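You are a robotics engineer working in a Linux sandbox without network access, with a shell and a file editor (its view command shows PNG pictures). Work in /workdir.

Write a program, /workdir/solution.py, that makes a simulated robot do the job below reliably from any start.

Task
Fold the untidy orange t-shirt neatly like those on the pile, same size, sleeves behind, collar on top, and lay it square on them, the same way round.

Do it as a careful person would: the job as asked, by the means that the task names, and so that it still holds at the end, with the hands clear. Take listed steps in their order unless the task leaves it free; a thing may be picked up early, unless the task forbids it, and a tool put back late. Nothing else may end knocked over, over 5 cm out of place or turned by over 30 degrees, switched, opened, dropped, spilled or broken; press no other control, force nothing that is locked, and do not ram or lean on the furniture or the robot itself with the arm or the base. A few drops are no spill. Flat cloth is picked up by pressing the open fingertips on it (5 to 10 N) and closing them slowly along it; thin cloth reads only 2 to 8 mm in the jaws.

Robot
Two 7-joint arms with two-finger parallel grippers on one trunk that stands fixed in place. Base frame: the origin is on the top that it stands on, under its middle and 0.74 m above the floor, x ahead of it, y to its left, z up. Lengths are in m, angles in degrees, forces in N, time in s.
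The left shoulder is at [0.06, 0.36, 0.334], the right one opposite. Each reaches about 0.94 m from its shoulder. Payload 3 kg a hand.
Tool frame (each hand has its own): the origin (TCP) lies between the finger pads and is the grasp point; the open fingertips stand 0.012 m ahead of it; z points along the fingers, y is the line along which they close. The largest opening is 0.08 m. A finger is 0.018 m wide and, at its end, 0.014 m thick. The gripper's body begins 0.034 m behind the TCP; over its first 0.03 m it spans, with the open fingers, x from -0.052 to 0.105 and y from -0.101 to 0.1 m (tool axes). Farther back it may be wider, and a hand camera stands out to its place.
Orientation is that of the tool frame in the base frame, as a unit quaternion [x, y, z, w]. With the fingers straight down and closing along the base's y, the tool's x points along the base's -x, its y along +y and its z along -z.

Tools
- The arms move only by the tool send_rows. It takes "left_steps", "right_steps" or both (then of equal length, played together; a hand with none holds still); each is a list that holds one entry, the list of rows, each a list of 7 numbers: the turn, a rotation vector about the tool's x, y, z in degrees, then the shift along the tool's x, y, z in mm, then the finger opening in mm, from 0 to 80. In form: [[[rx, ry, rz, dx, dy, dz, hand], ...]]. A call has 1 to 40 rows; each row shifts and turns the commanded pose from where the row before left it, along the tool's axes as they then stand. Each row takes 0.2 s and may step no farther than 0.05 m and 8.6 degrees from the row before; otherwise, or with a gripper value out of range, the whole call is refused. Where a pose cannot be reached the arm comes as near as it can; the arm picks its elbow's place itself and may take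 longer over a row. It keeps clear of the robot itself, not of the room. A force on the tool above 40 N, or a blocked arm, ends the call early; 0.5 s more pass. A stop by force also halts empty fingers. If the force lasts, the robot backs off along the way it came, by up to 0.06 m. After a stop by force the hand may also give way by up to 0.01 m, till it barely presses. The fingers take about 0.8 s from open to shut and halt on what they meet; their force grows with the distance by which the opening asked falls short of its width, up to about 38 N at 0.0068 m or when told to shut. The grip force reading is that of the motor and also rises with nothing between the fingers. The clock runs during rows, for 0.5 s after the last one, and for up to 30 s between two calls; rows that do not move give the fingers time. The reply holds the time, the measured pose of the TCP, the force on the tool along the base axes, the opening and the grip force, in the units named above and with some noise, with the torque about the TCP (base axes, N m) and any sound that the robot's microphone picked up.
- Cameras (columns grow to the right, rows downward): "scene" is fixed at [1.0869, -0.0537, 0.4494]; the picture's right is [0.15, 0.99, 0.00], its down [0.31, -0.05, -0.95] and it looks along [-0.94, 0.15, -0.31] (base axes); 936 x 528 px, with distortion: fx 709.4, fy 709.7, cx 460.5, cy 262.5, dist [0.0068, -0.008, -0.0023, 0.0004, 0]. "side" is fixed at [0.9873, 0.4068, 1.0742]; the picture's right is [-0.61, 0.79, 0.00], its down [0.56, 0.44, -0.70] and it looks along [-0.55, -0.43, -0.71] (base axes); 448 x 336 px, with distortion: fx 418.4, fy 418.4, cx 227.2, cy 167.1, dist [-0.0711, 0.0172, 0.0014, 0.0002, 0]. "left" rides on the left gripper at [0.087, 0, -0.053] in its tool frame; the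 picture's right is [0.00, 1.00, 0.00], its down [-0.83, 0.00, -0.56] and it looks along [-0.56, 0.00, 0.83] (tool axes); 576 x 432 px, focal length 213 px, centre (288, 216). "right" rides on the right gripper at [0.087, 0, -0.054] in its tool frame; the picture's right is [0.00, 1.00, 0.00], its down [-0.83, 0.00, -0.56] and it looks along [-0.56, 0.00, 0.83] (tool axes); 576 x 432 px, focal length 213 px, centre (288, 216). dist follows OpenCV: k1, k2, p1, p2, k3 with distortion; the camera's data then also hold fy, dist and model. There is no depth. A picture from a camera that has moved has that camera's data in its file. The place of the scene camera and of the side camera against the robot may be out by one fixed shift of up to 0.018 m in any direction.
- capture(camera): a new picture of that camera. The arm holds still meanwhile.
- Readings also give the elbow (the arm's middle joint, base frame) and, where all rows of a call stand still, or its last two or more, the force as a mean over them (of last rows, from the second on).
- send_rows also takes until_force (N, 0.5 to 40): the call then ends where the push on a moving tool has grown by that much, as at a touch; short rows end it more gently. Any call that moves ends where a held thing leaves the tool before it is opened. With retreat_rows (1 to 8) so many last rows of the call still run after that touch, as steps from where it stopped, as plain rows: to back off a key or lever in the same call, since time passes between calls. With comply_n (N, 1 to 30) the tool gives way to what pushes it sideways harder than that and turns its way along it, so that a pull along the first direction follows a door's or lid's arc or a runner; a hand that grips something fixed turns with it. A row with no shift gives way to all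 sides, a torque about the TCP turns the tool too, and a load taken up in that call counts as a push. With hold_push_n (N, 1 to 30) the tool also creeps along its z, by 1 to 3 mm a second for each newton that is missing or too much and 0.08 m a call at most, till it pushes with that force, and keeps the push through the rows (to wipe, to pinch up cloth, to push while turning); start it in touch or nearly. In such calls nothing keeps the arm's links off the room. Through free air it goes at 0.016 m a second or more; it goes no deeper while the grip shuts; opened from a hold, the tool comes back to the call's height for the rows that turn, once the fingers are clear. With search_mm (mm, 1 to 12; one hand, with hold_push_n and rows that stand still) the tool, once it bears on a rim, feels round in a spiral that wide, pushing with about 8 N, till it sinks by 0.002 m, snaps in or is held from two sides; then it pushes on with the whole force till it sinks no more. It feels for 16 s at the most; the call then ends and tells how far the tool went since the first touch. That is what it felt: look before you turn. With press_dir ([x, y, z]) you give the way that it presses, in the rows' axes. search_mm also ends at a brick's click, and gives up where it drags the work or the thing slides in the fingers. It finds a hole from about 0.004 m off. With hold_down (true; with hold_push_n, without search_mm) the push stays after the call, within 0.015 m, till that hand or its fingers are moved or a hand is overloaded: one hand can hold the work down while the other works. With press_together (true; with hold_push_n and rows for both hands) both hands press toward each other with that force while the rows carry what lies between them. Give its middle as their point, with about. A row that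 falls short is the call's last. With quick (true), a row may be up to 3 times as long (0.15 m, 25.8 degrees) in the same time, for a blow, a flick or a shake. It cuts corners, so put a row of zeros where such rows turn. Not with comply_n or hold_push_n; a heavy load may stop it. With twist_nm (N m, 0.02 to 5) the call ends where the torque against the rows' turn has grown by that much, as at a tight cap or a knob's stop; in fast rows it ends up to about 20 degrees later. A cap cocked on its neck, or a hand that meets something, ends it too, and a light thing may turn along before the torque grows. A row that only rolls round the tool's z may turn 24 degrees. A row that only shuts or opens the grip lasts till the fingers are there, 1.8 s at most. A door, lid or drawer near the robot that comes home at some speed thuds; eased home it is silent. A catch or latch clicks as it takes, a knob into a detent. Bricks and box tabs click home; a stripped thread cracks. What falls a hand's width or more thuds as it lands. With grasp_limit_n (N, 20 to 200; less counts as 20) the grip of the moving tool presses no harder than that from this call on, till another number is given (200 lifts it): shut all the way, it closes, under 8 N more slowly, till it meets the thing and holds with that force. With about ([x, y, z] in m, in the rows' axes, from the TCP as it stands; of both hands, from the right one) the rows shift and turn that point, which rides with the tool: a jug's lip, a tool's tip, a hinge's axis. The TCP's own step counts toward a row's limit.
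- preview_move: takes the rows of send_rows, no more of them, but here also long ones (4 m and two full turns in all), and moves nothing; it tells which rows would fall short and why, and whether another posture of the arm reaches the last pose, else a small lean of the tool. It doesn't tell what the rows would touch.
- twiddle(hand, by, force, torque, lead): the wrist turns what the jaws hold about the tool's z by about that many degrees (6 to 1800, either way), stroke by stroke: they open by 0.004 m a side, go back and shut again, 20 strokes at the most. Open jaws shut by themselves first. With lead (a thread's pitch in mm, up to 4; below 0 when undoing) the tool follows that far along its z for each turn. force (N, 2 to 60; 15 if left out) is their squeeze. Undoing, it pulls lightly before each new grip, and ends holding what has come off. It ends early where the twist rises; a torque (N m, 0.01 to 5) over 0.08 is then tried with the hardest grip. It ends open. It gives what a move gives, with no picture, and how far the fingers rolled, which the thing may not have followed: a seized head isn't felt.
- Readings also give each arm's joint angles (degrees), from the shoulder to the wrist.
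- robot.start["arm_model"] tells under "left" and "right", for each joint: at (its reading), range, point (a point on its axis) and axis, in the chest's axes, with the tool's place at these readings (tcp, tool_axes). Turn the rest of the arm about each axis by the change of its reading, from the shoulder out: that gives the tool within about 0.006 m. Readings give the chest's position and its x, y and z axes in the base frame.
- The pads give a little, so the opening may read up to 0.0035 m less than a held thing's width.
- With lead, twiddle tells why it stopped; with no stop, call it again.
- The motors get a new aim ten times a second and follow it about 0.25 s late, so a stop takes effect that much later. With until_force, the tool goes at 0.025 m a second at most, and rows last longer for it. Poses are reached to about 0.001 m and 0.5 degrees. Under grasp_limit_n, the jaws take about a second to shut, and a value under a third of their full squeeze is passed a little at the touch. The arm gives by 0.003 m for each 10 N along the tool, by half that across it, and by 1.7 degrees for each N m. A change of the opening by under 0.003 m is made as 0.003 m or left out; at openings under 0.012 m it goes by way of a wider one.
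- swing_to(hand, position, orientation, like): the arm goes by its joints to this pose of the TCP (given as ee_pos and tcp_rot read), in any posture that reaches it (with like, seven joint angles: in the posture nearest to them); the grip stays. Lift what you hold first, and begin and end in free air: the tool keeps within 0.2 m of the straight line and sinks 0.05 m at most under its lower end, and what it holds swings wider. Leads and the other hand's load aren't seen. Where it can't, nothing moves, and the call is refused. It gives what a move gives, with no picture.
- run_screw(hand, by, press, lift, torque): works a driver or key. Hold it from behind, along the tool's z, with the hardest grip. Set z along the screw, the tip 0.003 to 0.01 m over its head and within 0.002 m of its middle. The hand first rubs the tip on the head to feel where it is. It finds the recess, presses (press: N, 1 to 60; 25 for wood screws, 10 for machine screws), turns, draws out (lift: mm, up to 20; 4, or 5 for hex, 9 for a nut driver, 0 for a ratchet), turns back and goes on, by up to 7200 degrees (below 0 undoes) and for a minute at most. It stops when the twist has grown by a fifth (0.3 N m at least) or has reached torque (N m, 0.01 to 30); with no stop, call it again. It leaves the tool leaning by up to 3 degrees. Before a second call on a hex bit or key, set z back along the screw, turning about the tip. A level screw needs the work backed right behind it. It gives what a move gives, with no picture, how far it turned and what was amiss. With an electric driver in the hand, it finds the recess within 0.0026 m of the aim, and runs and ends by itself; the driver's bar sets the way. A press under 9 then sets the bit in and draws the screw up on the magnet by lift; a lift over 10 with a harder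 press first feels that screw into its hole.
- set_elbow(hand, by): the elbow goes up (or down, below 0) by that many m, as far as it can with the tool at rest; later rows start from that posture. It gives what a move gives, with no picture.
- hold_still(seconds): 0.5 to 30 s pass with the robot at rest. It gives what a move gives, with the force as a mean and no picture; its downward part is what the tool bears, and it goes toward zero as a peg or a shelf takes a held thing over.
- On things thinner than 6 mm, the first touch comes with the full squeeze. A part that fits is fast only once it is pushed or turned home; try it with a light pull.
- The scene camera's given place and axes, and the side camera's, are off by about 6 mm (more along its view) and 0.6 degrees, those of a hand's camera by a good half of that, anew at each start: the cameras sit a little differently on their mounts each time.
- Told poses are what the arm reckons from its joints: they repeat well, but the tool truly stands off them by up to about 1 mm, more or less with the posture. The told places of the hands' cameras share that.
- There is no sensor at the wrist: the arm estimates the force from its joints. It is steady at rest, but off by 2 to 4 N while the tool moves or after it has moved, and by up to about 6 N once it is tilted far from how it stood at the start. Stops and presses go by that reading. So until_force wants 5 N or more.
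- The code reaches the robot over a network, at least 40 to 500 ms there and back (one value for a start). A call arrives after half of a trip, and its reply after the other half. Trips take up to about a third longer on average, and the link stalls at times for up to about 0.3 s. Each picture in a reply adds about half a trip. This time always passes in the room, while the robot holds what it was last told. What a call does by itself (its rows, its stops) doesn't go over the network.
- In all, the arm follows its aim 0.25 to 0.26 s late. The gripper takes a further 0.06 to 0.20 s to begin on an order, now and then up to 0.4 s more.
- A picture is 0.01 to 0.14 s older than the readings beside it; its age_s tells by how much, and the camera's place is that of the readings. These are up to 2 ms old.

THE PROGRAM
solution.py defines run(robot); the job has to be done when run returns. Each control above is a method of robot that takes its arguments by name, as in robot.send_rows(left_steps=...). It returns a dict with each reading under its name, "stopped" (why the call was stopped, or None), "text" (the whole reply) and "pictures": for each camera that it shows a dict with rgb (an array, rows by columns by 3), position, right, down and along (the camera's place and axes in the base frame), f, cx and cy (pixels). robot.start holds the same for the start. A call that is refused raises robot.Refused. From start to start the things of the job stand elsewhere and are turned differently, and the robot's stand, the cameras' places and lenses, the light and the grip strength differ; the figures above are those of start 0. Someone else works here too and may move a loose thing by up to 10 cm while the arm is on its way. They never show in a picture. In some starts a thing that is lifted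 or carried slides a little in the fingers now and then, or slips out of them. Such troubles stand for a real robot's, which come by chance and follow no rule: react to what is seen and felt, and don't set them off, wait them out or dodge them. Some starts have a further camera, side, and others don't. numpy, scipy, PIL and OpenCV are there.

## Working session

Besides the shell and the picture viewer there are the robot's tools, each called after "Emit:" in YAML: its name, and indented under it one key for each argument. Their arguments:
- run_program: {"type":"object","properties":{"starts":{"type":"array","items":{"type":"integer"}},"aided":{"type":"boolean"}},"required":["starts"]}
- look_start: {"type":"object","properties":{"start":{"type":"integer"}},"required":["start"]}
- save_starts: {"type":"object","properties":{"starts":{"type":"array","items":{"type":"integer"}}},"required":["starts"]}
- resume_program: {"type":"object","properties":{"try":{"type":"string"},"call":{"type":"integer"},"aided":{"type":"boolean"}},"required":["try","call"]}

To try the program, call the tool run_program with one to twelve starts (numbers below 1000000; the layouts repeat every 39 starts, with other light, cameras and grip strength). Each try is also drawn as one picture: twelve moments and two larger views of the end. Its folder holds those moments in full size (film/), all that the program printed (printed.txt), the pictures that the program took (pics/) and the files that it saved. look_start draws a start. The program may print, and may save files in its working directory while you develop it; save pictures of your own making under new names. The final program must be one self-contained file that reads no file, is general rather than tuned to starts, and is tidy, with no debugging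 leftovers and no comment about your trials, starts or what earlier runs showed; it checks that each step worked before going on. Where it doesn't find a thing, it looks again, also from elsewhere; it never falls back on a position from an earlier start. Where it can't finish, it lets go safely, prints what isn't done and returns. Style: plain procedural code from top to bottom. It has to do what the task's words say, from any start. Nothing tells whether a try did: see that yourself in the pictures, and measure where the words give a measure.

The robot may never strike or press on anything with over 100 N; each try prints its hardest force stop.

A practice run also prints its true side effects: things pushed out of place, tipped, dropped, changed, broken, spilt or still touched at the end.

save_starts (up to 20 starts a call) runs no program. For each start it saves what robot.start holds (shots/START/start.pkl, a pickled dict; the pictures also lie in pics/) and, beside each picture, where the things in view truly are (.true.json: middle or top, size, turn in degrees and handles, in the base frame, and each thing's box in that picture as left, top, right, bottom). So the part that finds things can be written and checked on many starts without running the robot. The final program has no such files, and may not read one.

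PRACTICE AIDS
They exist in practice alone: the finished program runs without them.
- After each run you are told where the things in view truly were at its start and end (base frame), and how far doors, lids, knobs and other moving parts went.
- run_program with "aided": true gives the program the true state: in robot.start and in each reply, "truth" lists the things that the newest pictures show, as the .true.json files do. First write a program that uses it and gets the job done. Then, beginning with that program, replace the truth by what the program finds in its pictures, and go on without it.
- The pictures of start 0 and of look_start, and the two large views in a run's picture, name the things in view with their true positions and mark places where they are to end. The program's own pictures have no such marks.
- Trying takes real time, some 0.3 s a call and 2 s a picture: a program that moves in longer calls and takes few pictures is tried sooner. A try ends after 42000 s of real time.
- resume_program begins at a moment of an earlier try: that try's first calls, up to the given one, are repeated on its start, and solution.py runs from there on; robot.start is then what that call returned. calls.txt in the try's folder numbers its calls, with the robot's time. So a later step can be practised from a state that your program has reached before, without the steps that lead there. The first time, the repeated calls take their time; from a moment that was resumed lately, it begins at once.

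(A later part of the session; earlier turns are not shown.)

```bash
cd /workdir; sed -n 420,660p dev/main.py; cat dev/dbg.py dev/dbg2.py dev/var.py
```

```text
def spread():
    """Hangs the shirt by the corners of its hem and draws it face down over the table's edge."""
    state["tag"] = "untidy"  # DBG
    for attempt in range(4):
        hem = hem_of_untidy(see_shirt(0.008, 0.36)[0])
        corner, tip = at(hem, BODY - 0.019, -0.005), at(hem, 0.008, -0.004)
        check_hem(corner, tip)  # DBG
        a = heading(leftward(hem[1]))
        yaw = a - 90 + np.clip(heading(tip - shoulder("left")[:2]) - (a - 90), 0, 20)
        tilt = next((t for t in range(60) if room("left", np.array([*tip, 0.016]), down(yaw, t)) >= ROOM), 60)
        go(right=[([0.42, -0.20, 0.22], down(a + 60), 34)], left=[([0.40, 0.25, 0.22], down(yaw * 0.7, tilt * 0.5), 40)])
        choices = [{"right": tips(corner, 0.002, down(a + 90, -back), 34), "left": tips(tip, 0.0018, down(yaw + turn, tilt + more), 40)}
                   for more, turn, back in ((0, 0, 0), (6, 0, 0), (12, 0, 0), (6, 15, 0), (12, 15, 0), (18, 15, 0),
                                            (18, 25, 0), (18, 15, 8), (24, 25, 8))]
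        if pinch(choices, attempt < 3):
            break
    else:
        raise Trouble("the hem could not be pinched")
    half, edge = np.linalg.norm(tip - corner) / 2, state["edge"]
    near = 0.145 if edge > 0.5 else V["narrow"]
    lane = np.array([near, 0]), unit([0.44 - near, state["lane"]])
    path = [(0.37, 0.28, 0, 0), (0.40, 0.50, 0, 0), (edge + 0.055, 0.50, 0, 0), (edge + 0.065, 0.11, 0, 0),
            (edge - 0.015, 0.06, 0, 0), (0.27, 0.04, 5, 0), (near + 0.015, 0.03, 18, 10), (near, 0.024, 20, 11)]
    path = [(x, z + AIR, dx, dy) for x, z, dx, dy in path]  # DBG
    ways = {}
    for h, grip in (("right", corner), ("left", tip)):
        ways[h] = [([*(grip + 0.02 * leftward(hem[1])), 0.06], None, 0)]
        ways[h] += [([*at(lane, (x - near) / lane[1][0], SIDE[h] * half), z],
                     down(heading(lane[1]) - 90 * SIDE[h], 0, dx, -SIDE[h] * dy), 0) for x, z, dx, dy in path]
    go(step=[0.02, 0.035, 0.03, 0.03, 0.048, 0.035, 0.035, 0.03, 0.01], **ways)
    show("laid")  # DBG
    tipped = Rot.from_rotvec([0, 8, 0], degrees=True)
    go(step=0.02, **{h: [(None, None, 30), (p + [-0.005, 0, 0.03], tipped * r, None), (p + [0.05, 0, 0.07], None, None)]
                     for h, (p, r, _) in state["aim"].items()})


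def see_flat():
    """Outline and frame of the shirt, which must lie open and face down."""
    outline, face_up = see_shirt(0.003)
    frame, width = oblong(outline, [1, 0], 0.21)
    length = local(frame, outline)[0].max()
    log("flat", frame[0], heading(frame[1]), "w", width, "l", length, face_up, cuff_tip(outline, frame, -1), cuff_tip(outline, frame, 1))  # DBG
    if face_up or abs(width - BODY) > 0.035 or length < min(LENGTH, state["edge"] - frame[0][0]) - 0.035:
        raise Trouble("the shirt does not lie open and face down")
    return outline, frame


def cuff_tip(outline, frame, sign):
    """s and |t| of the outermost corner of the sleeve on this side."""
    s, t = local(frame, outline)
    k = np.argmax(np.where((s > 0.26) & (s < 0.38), 0.1 * s + sign * t, -1))
    return np.array([s[k], sign * t[k]])


def smooth_sleeves():
    """Strokes out a sleeve that is rolled up or pleated, while the other hand holds the shirt down."""
    state["tag"] = "flat"  # DBG
    for attempt in range(3):
        outline, frame = see_flat()
        short = [h for h in ("right", "left") if cuff_tip(outline, frame, SIDE[h])[1] < SPAN - 0.012]
        if AIR and not attempt: short = ["right", "left"]  # DBG
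        if not short or attempt == 2:
            return outline, frame
        a = heading(frame[1])
        for hand in short:
            sign, other = SIDE[hand], "left" if hand == "right" else "right"
            pile = state["pile"]
            reach = min(SPAN + 0.005, pile["middle"][1] - pile["width"] / 2 - 0.025 - at(frame, 0.3, 0)[1] if sign > 0 else 1)
            hold = tips(at(frame, 0.32, -sign * 0.08), 0.0015, down(a + sign * 90), 50)
            z0, z1, opening = V["stroke"][attempt]
            stroke = [tips(at(frame, s, sign * t), z, down(a - sign * 90, pitch), opening) for s, t, z, pitch in
                      ((0.315, 0.11, z0, 10), (0.295, 0.18, z1, 20), (0.275, reach, z1, 28))]
            go(step=[0.048, 0.03], **{h: [raised(pose, 0.07), raised(pose, 0.022)] for h, pose in ((other, hold), (hand, stroke[0]))})
            settle(*SIDE)
            go(step=[0.009, 0.003], **{h: [raised(pose, 0.005), pose] for h, pose in ((other, hold), (hand, stroke[0]))})
            show("hold")  # DBG
            go(step=[0.018, 0.015, 0.025], **{hand: stroke[1:] + [raised(stroke[2], 0.025)], other: [hold, hold, raised(hold, 0.025)]})
            go(**{hand: [raised(stroke[2], 0.09)], other: [raised(hold, 0.07)]})


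def see_half():
    """Outline and frame of the shirt with its right side folded in; the frame's axis is that of the strip to be."""
    outline = see_shirt(0.004)[0]
    frame, width = oblong(outline, [1, 0], 0.21)
    s, t = local(frame, outline)
    side = outline[(s > 0.02) & (s < min(0.38, state["edge"] - frame[0][0])) & (t < 0)]
    fold = line(side, frame[1])
    log("half", frame[0], heading(frame[1]), heading(fold[1]), "w", width, "rough", np.abs(local(fold, side)[1]).max())  # DBG
    if abs(width - (BODY + state["strip"]) / 2) > 0.035 or np.abs(local(fold, side)[1]).max() > 0.03:
        raise Trouble("the right side is not folded in straight")
    return outline, (at(fold, local(fold, frame[0])[0], state["strip"] / 2), fold[1])


def fold_side(near, far, seen, see):
    """Folds one side in: the hand on that side takes the cuff, the other one the side seam by the hem."""
    sign, fold = SIDE[near], state["strip"] / 2
    for attempt in range(4):
        outline, frame = see() if attempt else seen
        state["tag"] = "side" + near  # DBG
        a, across = heading(frame[1]), sign * leftward(frame[1])
        inset, opening, height, arc, roll = V["side"]
        inset, opening = inset + 0.002 * attempt, opening + 4 * attempt
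        s, t = local(frame, outline)
        seam = np.median(sign * t[(s > 0.03) & (s < 0.1) & (sign * t > 0)])
        cuff = cuff_tip(outline, frame, sign)
        log("side", near, "seam", seam, "cuff", cuff, frame[0], a)  # DBG
        go(**{near: [([*at(frame, 0.36, sign * 0.26), 0.2], down(a, 30), opening)],
              far: [([*at(frame, 0.2, -sign * 0.08), 0.2], down(a + sign * 110), opening)]})
        choices = [{near: tips(at(frame, cuff[0] - 0.004, sign * (cuff[1] - inset)), height, down(a, 30), opening),
                    far: tips(at(frame, up, sign * (seam - inset)), height, down(a + sign * 179, -lean), opening)}
                   for up, lean in ((V["hem_s"], 0), (V["hem_s"], 15), (0.06, 15), (0.06, 28), (0.08, 28), (0.1, 28))]
        done = pinch(choices, attempt < 3, sweep=-across * opening / 2000)
        if done:
            ways = {}
            for h in SIDE:
                p, r, _ = state["aim"][h]
                flap = sign * local(frame, p[:2])[1] - fold
                ways[h] = []
                for q in np.linspace(0, np.pi, 13)[1:]:
                    share = (1 - np.cos(q)) / 2
                    ways[h].append((np.array([*(p[:2] - across * share * (2 * flap - V["bend"][h == far])), 0.014 + 0.018 * share + arc * flap * np.sin(q)]),
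                                    Rot.from_rotvec([-sign * roll * share, 0, 0], degrees=True) * r, 0))
                    ways[h][-1][0][2] += AIR  # DBG
            done = fold_over(ways)
            let_go(SIDE, -0.015 * across if done else (0, 0), 26)
        go(**{near: [([*at(frame, 0.36, sign * 0.15), 0.2], down(a, 30), 80)],
              far: [([*at(frame, 0.22, -sign * 0.12), 0.2], down(a + sign * 110), 80)]})
        if done:
            state["was"] = frame; state["tag"] = "folded" + near  # DBG
            return
    raise Trouble(f"the {near} side could not be folded in")


def halve():
    """Folds the hem up to the collar."""
    for attempt in range(4):
        outline = see_shirt(0.006)[0]
        frame, width = oblong(outline, [1, 0], 0.34)
        s, t = local(frame, outline)
        log("strip", frame[0], heading(frame[1]), "w", width, "l", s.max(), "out", np.abs(t).max() - width / 2, profile(outline, frame))  # DBG
        if abs(width - state["strip"]) > 0.035 or np.abs(t).max() > width / 2 + 0.04 or s.max() < 0.33:
            raise Trouble("the sides are not folded in evenly")
        state["tag"] = "halve"  # DBG
        a, along = heading(frame[1]), frame[1]
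        inset, opening, height, side = V["halve"]
        inset, opening = inset + 0.003 * attempt, opening + 6 * attempt
        go(**{h: [([*at(frame, 0.2, sign * 0.14), 0.18], down(a - sign * 70), opening)] for h, sign in SIDE.items()})
        choices = [{h: tips(at(frame, inset + deeper, sign * (width / 2 - side)), height, down(a - sign * 90, pitch, lean), opening)
                    for h, sign in SIDE.items()} for deeper, pitch, lean in ((0, 0, 0), (0, -6, 3), (0.006, -6, 5), (0.012, -10, 8))]
        if not pinch(choices, attempt < 3, inward=0.06 * along):
            continue
        travel = 2 * (LENGTH - state["pile"]["length"] - inset) - V["crease"]
        ways = {}
        for h in SIDE:
            p, r, _ = state["aim"][h]
            ways[h] = []
            for q in np.linspace(0, np.pi, 18)[1:]:
                share = (1 - np.cos(q)) / 2
                ways[h].append((np.array([*(p[:2] + share * travel * along), 0.017 + 0.025 * share + 0.14 * np.sin(q)]),
                                Rot.from_rotvec([0, 14 * np.sin(q) - 15 * share, 0], degrees=True) * r, 0))
                ways[h][-1][0][2] += AIR  # DBG
        done = fold_over(ways)
        let_go(SIDE, 0.02 * along if done else 0.005 * along, 30)
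        if done:
            state["tag"] = "packet"  # DBG
            return
    raise Trouble("the hem could not be folded up")


def stack():
    """Lifts the packet by its folded edge and draws it face up onto the pile."""
    for attempt in range(4):
        state["tag"] = "pile"  # DBG
        top, middle = state["pile"]["top"], state["pile"]["middle"]
        pile = state["pile"] = measure_pile(over_pile(top, middle + [0.03, 0]), top)
        state["tag"] = "packet"  # DBG
        outline = see_shirt(0.014, 0.42)[0]
        frame, width = oblong(outline, [1, 0], 0.14)
        s, t = local(frame, outline)
        log("packet", frame[0], heading(frame[1]), "w", width, "l", s.max(), "out", np.abs(t).max() - width / 2, profile(outline, frame))  # DBG
        if s.max() > pile["length"] + 0.05:
            raise Trouble("the shirt is not folded in half")
        state["tag"] = "last"  # DBG
        a = heading(frame[1])
        inset, opening, height, lean = V["last"]
        go(left=[([*at(frame, 0.08, 0.08), 0.2], down(a - 70), opening)])
        grip = tips(at(frame, inset + 0.004 * attempt, 0), height, down(a - 90, 0, lean), min(80, opening + 8 * attempt))
        if pinch([{"left": grip}], attempt < 3, least=0.0045 if attempt < 2 else HELD):
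            break
    else:
        raise Trouble("the packet could not be pinched")
    lay(frame)


def lay(frame):
    pile = state["pile"]
    outward, top = -pile["frame"][1], pile["top"]
    a = heading(outward)
    lean, back, high, end, low = V["lay"]

    def pose(s, z, tilt):
        return [*at(pile["frame"], s, 0), top + z], down(a - 90, 0, *(tilt * outward)), 0

    go(step=[0.02, 0.03, 0.035, 0.03], left=[([*at(frame, 0.03, 0), 0.08], down(heading(frame[1]) - 90), 0),
                                            ([*at(frame, 0.10, 0.08), top + 0.265], down(a - 90), 0),
                                            pose(0.065, 0.265, 30), pose(back, 0.255, lean)])
    show("above", ["left"]); snap("scene", "above")  # DBG
    go(step=[0.015, 0.02, 0.02], left=[pose(back, high, lean), pose(0.095, 0.124, lean), pose(end, low, 50)])
    show("end", ["left"])  # DBG
    go(step=0.015, left=[(None, None, 45), (pose(end - 0.05, low + 0.015, 50)[0], None, None), (pose(end - 0.06, 0.145, 50)[0], None, None)])
    state["tag"] = "done"  # DBG
    picture = look(*(pile["middle"] + [0.03, 0]))
    finale(picture)  # DBG


def run(robot):
    state.update(robot=robot, reply=robot.start, mount=np.zeros(6), aim={})
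    for h in SIDE:
        state["aim"][h] = (*measured(h), round(1000 * robot.start[h + "_width"]))
    choose(robot)  # DBG
    try:
        survey()
        state["strip"] = state["pile"]["width"] - V["less"]
        spread()
        fold_side("right", "left", smooth_sleeves(), see_flat)
        fold_side("left", "right", see_half(), see_half)
        halve()
        stack()
        print("The shirt lies folded on the pile.")
    except (Trouble, robot.Refused) as trouble:
        log("NOT DONE", traceback.format_exc()[-600:])  # DBG
        print("Not done:", trouble)
    except Exception:  # DBG
        log("CRASH", traceback.format_exc()[-900:])  # DBG


import time, traceback
T0 = time.time()
IDS = {(1.087, -0.054, 0.449): 0, (1.07, 0.198, 0.515): 1, (0.454, -0.746, 0.447): 2, (1.061, 0.203, 0.492): 3, (1.099, 0.13, 0.483): 4, (0.654, 0.608, 0.406): 5, (1.128, 0.169, 0.398): 6, (0.334, -0.695, 0.411): 7, (0.995, 0.177, 0.41): 8, (0.375, -0.685, 0.467): 9, (1.108, 0.113, 0.344): 10, (0.765, -0.584, 0.347): 11, (0.685, -0.498, 0.451): 12, (0.404, 0.777, 0.455): 13, (0.683, -0.506, 0.436): 14, (1.164, 0.057, 0.323): 15, (1.055, 0.408, 0.391): 16, (0.832, -0.551, 0.449): 17, (1.005, -0.449, 0.383): 18, (1.146, -0.076, 0.365): 19, (1.068, 0.459, 0.301): 20, (0.727, -0.429, 0.399): 21, (0.996, -0.461, 0.423): 22, (0.394, -0.738, 0.517): 23, (0.974, 0.38, 0.291): 24, (1.065, -0.272, 0.496): 25, (0.98, -0.327, 0.295): 26, (1.1, 0.16, 0.457): 27, (0.412, 0.815, 0.37): 28, (1.062, 0.256, 0.314): 29, (0.967, 0.367, 0.464): 30, (0.776, -0.586, 0.299): 31, (1.181, -0.037, 0.323): 32, (0.839, -0.503, 0.525): 33, (0.32, 0.783, 0.357): 34, (0.333, -0.725, 0.37): 35, (1.155, 0.112, 0.332): 36, (0.526, -0.688, 0.357): 37, (1.073, 0.416, 0.304): 38, (1.05, 0.252, 0.424): 39}


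def log(*a):
    with open("log.txt", "a") as f:
        f.write(" ".join(str(np.round(x, 4).tolist()) if isinstance(x, (np.ndarray, float)) else str(x) for x in a) + "\n")


def show(tag="", hands=("left", "right")):
    r = state["reply"]
    log("#", tag, "t=%.1f real=%.0f" % (r["clock"], time.time() - T0), r["stopped"] or "")
    for h in hands:
        log("   ", h[0], r[h + "_ee_pos"], "e", np.round(1000 * (measured(h)[0] - state["aim"][h][0]), 1), "F", r[h + "_ft_force"], "w", r[h + "_width"], r[h + "_grip_force"], [round(a) for a in r[h + "_joint angles"]])
    extra = [l for l in r["text"].split("\n") if not l.startswith(("clock", "left_", "right_", "chest", "left joints", "right joints", "stops so"))]
    if extra:
        log("    text:", extra)


def snap(cam, tag=""):
    r = state["robot"].capture(camera=cam)
    state["shots"] = state.get("shots", 0) + 1
    p = r["pictures"][cam]
    name = "s%02d_%s_%s" % (state["shots"], tag, cam)
    cv2.imwrite(name + ".png", p["rgb"][:, :, ::-1])
    import json
    json.dump({k: np.asarray(v).tolist() for k, v in p.items() if k != "rgb"} | {"truth": r.get("truth")}, open(name + ".json", "w"))
    for t in r.get("truth", []):
        if t["name"] == "orange t-shirt":
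            t = {k: v for k, v in t.items() if k not in ("name", "box", "boxes", "corners")}
            if t != state.get("told"):
                log("    truth", t)
            state["told"] = t
    state["truth"] = r.get("truth")
    return p


def start_id(robot):
    p = robot.start["pictures"].get("scene") or robot.capture(camera="scene")["pictures"]["scene"]
    return IDS.get(tuple(np.round(p["position"], 3).tolist()))


def truth(name="orange t-shirt"):
    return max((t for t in state["truth"] if t["name"] == name), key=lambda t: t["centre"][2])


def choose(robot):
    k = start_id(robot)
    V.update(BASE); V.update(VARIANTS.get(k, {}))
    log(k, V)


def profile(c, frame):
    s, t = local(frame, c)
    return [[int(1000 * f(t[np.abs(s - x) < 0.006])) for f in (np.min, np.max)] for x in np.arange(0.02, s.max() - 0.01, 0.05)]


def check_hem(g1, g2):
    if state.get("truth"):
        c = np.array(truth()["own_corners"])[:, :2]
        u = unit(c[1] - c[0]); n = np.array([u[1], -u[0]])
        log("hem error u,n", np.round(1000 * np.array([[(g - w) @ u, (g - w) @ n] for g, w in ((g1, c[0] + 0.015 * u + 0.014 * n), (g2, c[1] - 0.014 * u + 0.005 * n))]), 1))


def air_outline(outline):
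    tag = state["tag"]; x0 = (0.145 if state["edge"] > 0.5 else V["narrow"]) - 0.033; f = state["strip"] / 2 if "strip" in state else 0.09
    half = [[0, 0.16], [0.26, 0.158], [0.243, 0.193], [0.33, 0.25], [0.40, 0.13], [0.44, 0.055], [0.425, 0]]
    cut = [[0, f], [0.42, f], [0.44, 0.055], [0.425, 0]]
    short = [[0.215, f], [0.42, f], [0.44, 0.055], [0.425, 0]]
    if tag == "untidy": return outline, True
    l, r = {"flat": (half, half), "foldedright": (half, cut), "foldedleft": (cut, cut), "packet": (short, short)}[tag]
    fr = np.array([x0 + 0.033, 0]), unit([0.44 - x0 - 0.033, state["lane"]])
    poly = np.array([at(fr, s - 0.033, t) for s, t in l + [[s, -t] for s, t in r[::-1]] + l[:1]])
    return np.vstack([np.linspace(a, b, int(np.linalg.norm(b - a) / 0.001) + 1, endpoint=False) for a, b in zip(poly, poly[1:])]), False


def finale(picture):
    pile = state["pile"]
    for z in (pile["top"] + 0.02,):
        found = pile_in(picture, z)
        if found:
            s, t = local(pile["frame"], found[0])
            log("final", z, "s", s.min(), s.max() - pile["length"], "t", t.min() + pile["width"] / 2, t.max() - pile["width"] / 2, "mark", np.array(local(pile["frame"], found[1])))
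    if not AIR:
        snap("scene", "done")
        x, y = pile["middle"]
        for tag, p, r in (("front", [x + 0.30, y, 0.20], down(0, 34, 60)), ("inner", [x, y - 0.27, 0.20], down(-90, 34, 0, -55))):
            try:
                go(left=[([p[0], p[1], 0.32], r, 80), (p - r.apply(CAMERA), r, 80)]); snap("left", tag); go(left=[([p[0], p[1], 0.32], r, 80)])
            except Trouble: pass

AIR = 0.0
V = {}
BASE = dict(narrow=0.145, stroke=[(0.006, 0.003, 50), (0.004, 0.002, 50)], side=(0.008, 36, 0.0012, 0.8, 0), hem_s=0.04, bend=(0.004, 0.004), less=-0.002,
            halve=(0.012, 40, 0.002, 0.02), crease=0.034, last=(0.02, 60, 0.004, -6), lay=(45, 0.21, 0.204, 0.005, 0.044))
B = [(0.004, 0.002, 50), (0.004, 0.002, 50)]
C = [(0.008, 0.004, 50), (0.006, 0.002, 50)]
D = [(0.006, 0.003, 24), (0.004, 0.002, 24)]
VARIANTS = {0: {}, 1: dict(stroke=B, last=(0.015, 45, 0.004, -7)), 2: dict(stroke=C, side=(0.006, 30, 0.001, 0.8, 0)), 4: dict(stroke=D, last=(0.018, 55, 0.006, 0)),
    13: dict(side=(0.008, 36, 0.0012, 0.9, 0), last=(0.022, 70, 0.004, -5)), 16: dict(narrow=0.145), 18: dict(stroke=C), 21: dict(narrow=0.125),
    22: dict(stroke=B, side=(0.006, 30, 0.001, 0.8, 0), last=(0.015, 45, 0.004, -7)), 27: dict(stroke=D, side=(0.008, 36, 0.0012, 0.7, 0)), 35: dict(stroke=C, last=(0.018, 55, 0.006, 0)), 38: dict(stroke=B)}
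```

```bash
cd /workdir; cat dev/s.py dev/u.py; ls keep/013_start0 runs/013_start0 runs/013_start0/* | head -120
```

```text
# s.py RUN starts regex cols width [ortho x0 x1 y0 y1 z]  -> v/a.png
import sys;sys.path.insert(0,'/workdir/dev')
from u import *
import re
run,starts,pat,cols,w=sys.argv[1],sys.argv[2],sys.argv[3],int(sys.argv[4]),int(sys.argv[5])
b=list(map(float,sys.argv[6:]))
ds=sorted(glob.glob(f'/workdir/runs/{run}_*'),key=lambda s:int(re.search(r'start(\d+)',s).group(1)))
ims=[]
for d in ds:
    k=re.search(r'start(\d+)',d).group(1)
    if starts!='-' and k not in starts.split(','): continue
    for f in sorted(glob.glob(d+'/s[0-9]*.png')):
        n=os.path.basename(f)[:-4]
        if not re.search(pat,n): continue
        if len(b)==5: im=ortho(load(f),b[4],b[0:2],b[2:4],(b[3]-b[2])/w)
        elif len(b)==4:
            p=load(f); c=project(p,np.array(b[:3])); r=p['f']*b[3]/((np.array(b[:3])-p['position'])@p['along']); s=w/(2*r)
            im=cv2.warpAffine(p['rgb'][:,:,::-1],np.array([[s,0,w/2-s*c[0]],[0,s,w*3/8-s*c[1]]]),(w,w*3//4),flags=cv2.INTER_CUBIC)
        else:
            im=cv2.imread(f); im=cv2.resize(im,(w,w*im.shape[0]//im.shape[1]),interpolation=cv2.INTER_AREA)
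        cv2.putText(im,k+' '+n[1:],(25,30),0,0.5,(0,255,0),1); ims.append(im)
sheet(ims,cols,'/workdir/v/a.png'); print(len(ims))
import json,cv2,numpy as np,glob,os,sys
def load(path):
    path=path.replace('.png','')
    d=json.load(open(path+'.json')); d={k:(np.array(v) if isinstance(v,list) else v) for k,v in d.items()}
    d['rgb']=cv2.imread(path+'.png')[:,:,::-1].copy(); return d
def project(p,P):
    d=P-p['position']; z=d@p['along']; z=np.where(z>1e-3,z,np.nan); x=d@p['right']/z; y=d@p['down']/z
    if 'dist' in p:
        k1,k2,p1,p2,k3=p['dist']; r=x*x+y*y; g=1+k1*r+k2*r*r
        x,y=x*g+2*p1*x*y+p2*(r+2*x*x),y*g+p1*(r+2*y*y)+2*p2*x*y
    return np.nan_to_num(np.stack([p['cx']+p['f']*x,p['cy']+p.get('fy',p['f'])*y],-1),nan=-99)
def ortho(p,z=0.005,x=(-0.05,0.65),y=(-0.45,0.6),res=0.001,grid=True):
    X,Y=np.meshgrid(np.arange(*x,res),np.arange(*y,res),indexing='ij')
    uv=project(p,np.stack([X,Y,X*0+z],-1)).astype(np.float32)-0.5
    im=cv2.remap(p['rgb'],uv[...,0],uv[...,1],cv2.INTER_CUBIC)[:,:,::-1].copy()
    if grid:
        for a in np.arange(np.ceil(x[0]*10),x[1]*10)/10:
            cv2.putText(im,'%.1f'%a,(0,int((a-x[0])/res)+4),0,0.4,(0,255,255),1)
            for b in np.arange(np.ceil(y[0]*10),y[1]*10)/10:
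                cv2.drawMarker(im,(int(round((b-y[0])/res)),int(round((a-x[0])/res))),(255,255,0),cv2.MARKER_CROSS,6,1)
                cv2.putText(im,'%.1f'%b,(int((b-y[0])/res)-10,12),0,0.4,(0,255,255),1)
    return im
def sheet(ims,cols,out,w=None):
    if w: ims=[cv2.resize(i,(w,int(i.shape[0]*w/i.shape[1])),interpolation=cv2.INTER_AREA) for i in ims]
    H=max(i.shape[0] for i in ims);W=max(i.shape[1] for i in ims)
    rows=-(-len(ims)//cols); o=np.zeros((rows*H,cols*W,3),np.uint8)
    for k,i in enumerate(ims): o[k//cols*H:k//cols*H+i.shape[0],k%cols*W:k%cols*W+i.shape[1]]=i
    cv2.imwrite(out,o)
runs/013_start0/calls.txt
runs/013_start0/film.png
runs/013_start0/log.txt
runs/013_start0/printed.txt
runs/013_start0/s01_survey_left.json
runs/013_start0/s01_survey_left.png
runs/013_start0/s02_survey_left.json
runs/013_start0/s02_survey_left.png
runs/013_start0/s03_survey_left.json
runs/013_start0/s03_survey_left.png
runs/013_start0/s04_survey_left.json
runs/013_start0/s04_survey_left.png
runs/013_start0/s05_untidy_left.json
runs/013_start0/s05_untidy_left.png
runs/013_start0/s06_untidy_left.json
runs/013_start0/s06_untidy_left.png
runs/013_start0/s07_flat_left.json
runs/013_start0/s07_flat_left.png
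runs/013_start0/s08_flat_left.json
runs/013_start0/s08_flat_left.png
runs/013_start0/s09_sideright_left.json
runs/013_start0/s09_sideright_left.png
runs/013_start0/s10_foldedright_left.json
runs/013_start0/s10_foldedright_left.png
runs/013_start0/s11_sideleft_left.json
runs/013_start0/s11_sideleft_left.png
runs/013_start0/s12_foldedleft_left.json
runs/013_start0/s12_foldedleft_left.png
runs/013_start0/s13_halve_left.json
runs/013_start0/s13_halve_left.png
runs/013_start0/s14_pile_left.json
runs/013_start0/s14_pile_left.png
runs/013_start0/s15_packet_left.json
runs/013_start0/s15_packet_left.png
runs/013_start0/s16_last_left.json
runs/013_start0/s16_last_left.png
runs/013_start0/s17_above_scene.json
runs/013_start0/s17_above_scene.png
runs/013_start0/s18_done_left.json
runs/013_start0/s18_done_left.png
runs/013_start0/s19_done_scene.json
runs/013_start0/s19_done_scene.png
runs/013_start0/s20_inner_left.json
runs/013_start0/s20_inner_left.png
runs/013_start0/solution.py

keep/013_start0:
calls.txt
film
film.png
log.txt
printed.txt
s01_survey_left.json
s01_survey_left.png
s02_survey_left.json
s02_survey_left.png
s03_survey_left.json
s03_survey_left.png
s04_survey_left.json
s04_survey_left.png
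s05_untidy_left.json
s05_untidy_left.png
s06_untidy_left.json
s06_untidy_left.png
s07_flat_left.json
s07_flat_left.png
s08_flat_left.json
s08_flat_left.png
s09_sideright_left.json
s09_sideright_left.png
s10_foldedright_left.json
s10_foldedright_left.png
s11_sideleft_left.json
s11_sideleft_left.png
s12_foldedleft_left.json
s12_foldedleft_left.png
s13_halve_left.json
s13_halve_left.png
s14_pile_left.json
s14_pile_left.png
s15_packet_left.json
s15_packet_left.png
s16_last_left.json
s16_last_left.png
s17_above_scene.json
s17_above_scene.png
s18_done_left.json
s18_done_left.png
s19_done_scene.json
s19_done_scene.png
s20_inner_left.json
s20_inner_left.png
solution.py

runs/013_start0:
calls.txt
film
film.png
log.txt
pics
printed.txt
s01_survey_left.json
s01_survey_left.png
s02_survey_left.json
s02_survey_left.png
s03_survey_left.json
s03_survey_left.png
s04_survey_left.json
s04_survey_left.png
s05_untidy_left.json
s05_untidy_left.png
s06_untidy_left.json
s06_untidy_left.png
s07_flat_left.json
s07_flat_left.png
s08_flat_left.json
s08_flat_left.png
s09_sideright_left.json
s09_sideright_left.png
s10_foldedright_left.json
```

```bash
cd /workdir; python3 dev/s.py 013 - 'done_left' 4 400 0.15 0.50 0.25 0.60 0.075; for k in 0 1 2 4 13 18 22 27 35 38; do echo == $k; grep -E '^(pile|packet|final)' runs/013_start$k/log.txt; tail -n 8 runs/013_start$k/log.txt | grep truth | tail -1; done
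```

```text
10
== 0
pile [0.432, 0.4328] -179.9826 w 0.1778 l 0.216 z 0.0555 mark [0.067, 0.001]
pile [0.431, 0.4326] -179.9785 w 0.178 l 0.215 z 0.0555 mark [0.0658, 0.001]
packet [0.3461, -0.0015] 4.5 w 0.1804 l 0.2194 out 0.001 [[-88, 91], [-91, 90], [-90, 90], [-91, 87]]
final 0.0755 s -0.034 -0.009 t -0.0044 0.0016 mark [0.0328, 0.007]
    truth {'centre': [0.365, 0.428, 0.079], 'top_z': 0.102, 'own_corners': [[0.239, 0.372, 0.079], [0.251, 0.451, 0.083], [0.353, 0.388, 0.077], [0.36, 0.491, 0.078]], 'lies_open': 0.24, 'neck': [0.256, 0.416, 0.098]}
== 1
pile [0.431, 0.4324] -179.678 w 0.1782 l 0.2152 z 0.0562 mark [0.0666, 0.0008]
pile [0.431, 0.4323] -179.7505 w 0.1783 l 0.2148 z 0.0562 mark [0.0658, 0.001]
packet [0.3455, -0.0071] 4.5 w 0.1808 l 0.211 out 0.0021 [[-91, 91], [-90, 91], [-89, 90], [-87, 90]]
final 0.0762 s -0.0161 -0.0056 t -0.0006 -0.0029 mark [0.0505, 0.0002]
    truth {'centre': [0.352, 0.431, 0.08], 'top_z': 0.107, 'own_corners': [[0.235, 0.374, 0.077], [0.251, 0.45, 0.089], [0.34, 0.394, 0.078], [0.342, 0.487, 0.082]], 'lies_open': 0.24, 'neck': [0.24, 0.433, 0.099]}
== 2
pile [0.431, 0.4318] -179.7087 w 0.1786 l 0.2157 z 0.0562 mark [0.0669, 0.0013]
pile [0.429, 0.4324] -178.9347 w 0.1789 l 0.2162 z 0.0562 mark [0.0661, 0.001]
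packet [0.3349, 0.002] 1.75 w 0.1841 l 0.2152 out 0.0012 [[-91, 92], [-93, 92], [-90, 91], [-86, 91]]
final 0.0762 s -0.0232 -0.009 t -0.0048 0.0009 mark [0.0501, -0.0055]
    truth {'centre': [0.351, 0.435, 0.081], 'top_z': 0.106, 'own_corners': [[0.242, 0.406, 0.088], [0.233, 0.481, 0.082], [0.351, 0.378, 0.075], [0.343, 0.484, 0.084]], 'lies_open': 0.24, 'neck': [0.238, 0.444, 0.092]}
== 4
pile [0.4305, 0.4329] -179.468 w 0.178 l 0.2141 z 0.0555 mark [0.0661, 0.0014]
pile [0.4305, 0.4329] -179.454 w 0.1781 l 0.2141 z 0.0555 mark [0.0656, 0.0014]
packet [0.354, 0.0105] 2.25 w 0.1772 l 0.2065 out 0.0033 [[-90, 89], [-89, 88], [-89, 90], [-82, 91]]
final 0.0755 s -0.0274 -0.009 t -0.008 0.0001 mark [0.0272, 0.0069]
    truth {'centre': [0.367, 0.436, 0.079], 'top_z': 0.104, 'own_corners': [[0.232, 0.379, 0.082], [0.249, 0.472, 0.079], [0.332, 0.491, 0.074], [0.362, 0.489, 0.081]], 'lies_open': 0.24, 'neck': [0.267, 0.423, 0.089]}
== 13
pile [0.43, 0.4328] -179.7357 w 0.1779 l 0.2148 z 0.0553 mark [0.0662, 0.0014]
pile [0.4276, 0.4338] -178.5746 w 0.1775 l 0.2146 z 0.0553 mark [0.0656, 0.0011]
packet [0.3406, 0.0074] 8.0 w 0.1825 l 0.2138 out 0.0016 [[-92, 92], [-91, 91], [-91, 89], [-90, 85]]
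final 0.0753 s -0.0275 -0.0079 t -0.0035 0.0034 mark [0.0352, 0.0097]
    truth {'centre': [0.359, 0.431, 0.079], 'top_z': 0.105, 'own_corners': [[0.24, 0.411, 0.073], [0.232, 0.47, 0.072], [0.368, 0.381, 0.072], [0.354, 0.476, 0.075]], 'lies_open': 0.24, 'neck': [0.253, 0.417, 0.097]}
== 18
pile [0.4309, 0.3299] 179.4253 w 0.18 l 0.2164 z 0.0552 mark [0.0667, 0.0004]
pile [0.4305, 0.3323] -179.8981 w 0.1788 l 0.2164 z 0.0552 mark [0.0661, 0.0011]
packet [0.3374, -0.0242] -5.75 w 0.179 l 0.2133 out 0.004 [[-92, 91], [-89, 89], [-88, 88], [-84, 86]]
final 0.0752 s -0.0275 -0.008 t -0.0016 0.0039 mark [0.0359, 0.0055]
    truth {'centre': [0.364, 0.333, 0.079], 'top_z': 0.109, 'own_corners': [[0.234, 0.301, 0.079], [0.253, 0.367, 0.078], [0.345, 0.31, 0.078], [0.377, 0.387, 0.076]], 'lies_open': 0.24, 'neck': [0.257, 0.334, 0.095]}
== 22
pile [0.4305, 0.3807] 179.9933 w 0.1779 l 0.2145 z 0.0562 mark [0.0664, 0.0009]
pile [0.4322, 0.3677] 177.1777 w 0.1776 l 0.2148 z 0.0562 mark [0.0656, 0.0013]
packet [0.3385, -0.0022] 2.0 w 0.1808 l 0.2133 out 0.0031 [[-93, 91], [-90, 90], [-91, 90], [-90, 84]]
final 0.0762 s -0.0108 -0.0101 t -0.0014 0.0052 mark [0.0498, 0.0055]
    truth {'centre': [0.354, 0.366, 0.082], 'top_z': 0.114, 'own_corners': [[0.254, 0.335, 0.093], [0.254, 0.386, 0.089], [0.35, 0.316, 0.072], [0.349, 0.422, 0.082]], 'lies_open': 0.22, 'neck': [0.256, 0.384, 0.111]}
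== 27
pile [0.432, 0.431] 179.8747 w 0.1786 l 0.2161 z 0.0559 mark [0.0669, 0.0006]
pile [0.431, 0.4319] -179.7373 w 0.1791 l 0.2158 z 0.0559 mark [0.0659, 0.0011]
packet [0.349, -0.0042] -1.0 w 0.1804 l 0.2083 out 0.0009 [[-89, 88], [-90, 90], [-90, 90], [-87, 88]]
final 0.0759 s -0.0319 -0.01 t -0.0055 -0.0044 mark [0.0304, -0.0026]
    truth {'centre': [0.37, 0.432, 0.079], 'top_z': 0.105, 'own_corners': [[0.247, 0.386, 0.082], [0.251, 0.455, 0.083], [0.372, 0.387, 0.077], [0.367, 0.462, 0.078]], 'lies_open': 0.23, 'neck': [0.261, 0.437, 0.093]}
== 35
pile [0.431, 0.4315] 179.9604 w 0.1778 l 0.215 z 0.0565 mark [0.0663, 0.0008]
pile [0.431, 0.431] 179.8327 w 0.1784 l 0.2151 z 0.0565 mark [0.0656, 0.0006]
packet [0.3413, 0.0041] 1.0 w 0.1805 l 0.2175 out 0.003 [[-89, 91], [-90, 88], [-91, 91], [-86, 89]]
final 0.0765 s -0.0239 -0.009 t -0.0078 -0.0046 mark [0.0366, -0.0004]
    truth {'centre': [0.363, 0.433, 0.079], 'top_z': 0.103, 'own_corners': [[0.236, 0.378, 0.075], [0.249, 0.443, 0.08], [0.348, 0.393, 0.088], [0.363, 0.475, 0.076]], 'lies_open': 0.24, 'neck': [0.255, 0.431, 0.082]}
== 38
pile [0.43, 0.433] -179.7494 w 0.1788 l 0.2158 z 0.0536 mark [0.0667, 0.0006]
pile [0.4305, 0.4337] -179.452 w 0.1795 l 0.2161 z 0.0536 mark [0.0663, 0.0011]
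packet [0.3481, 0.0065] 3.5 w 0.1759 l 0.2034 out 0.0029 [[-89, 89], [-88, 87], [-87, 88], [-88, 86]]
final 0.0736 s -0.0331 -0.01 t -0.0014 -0.0008 mark [0.0195, 0.0065]
    truth {'centre': [0.375, 0.431, 0.077], 'top_z': 0.108, 'own_corners': [[0.243, 0.375, 0.08], [0.26, 0.454, 0.095], [0.375, 0.39, 0.071], [0.388, 0.467, 0.075]], 'lies_open': 0.24, 'neck': [0.272, 0.422, 0.09]}
```

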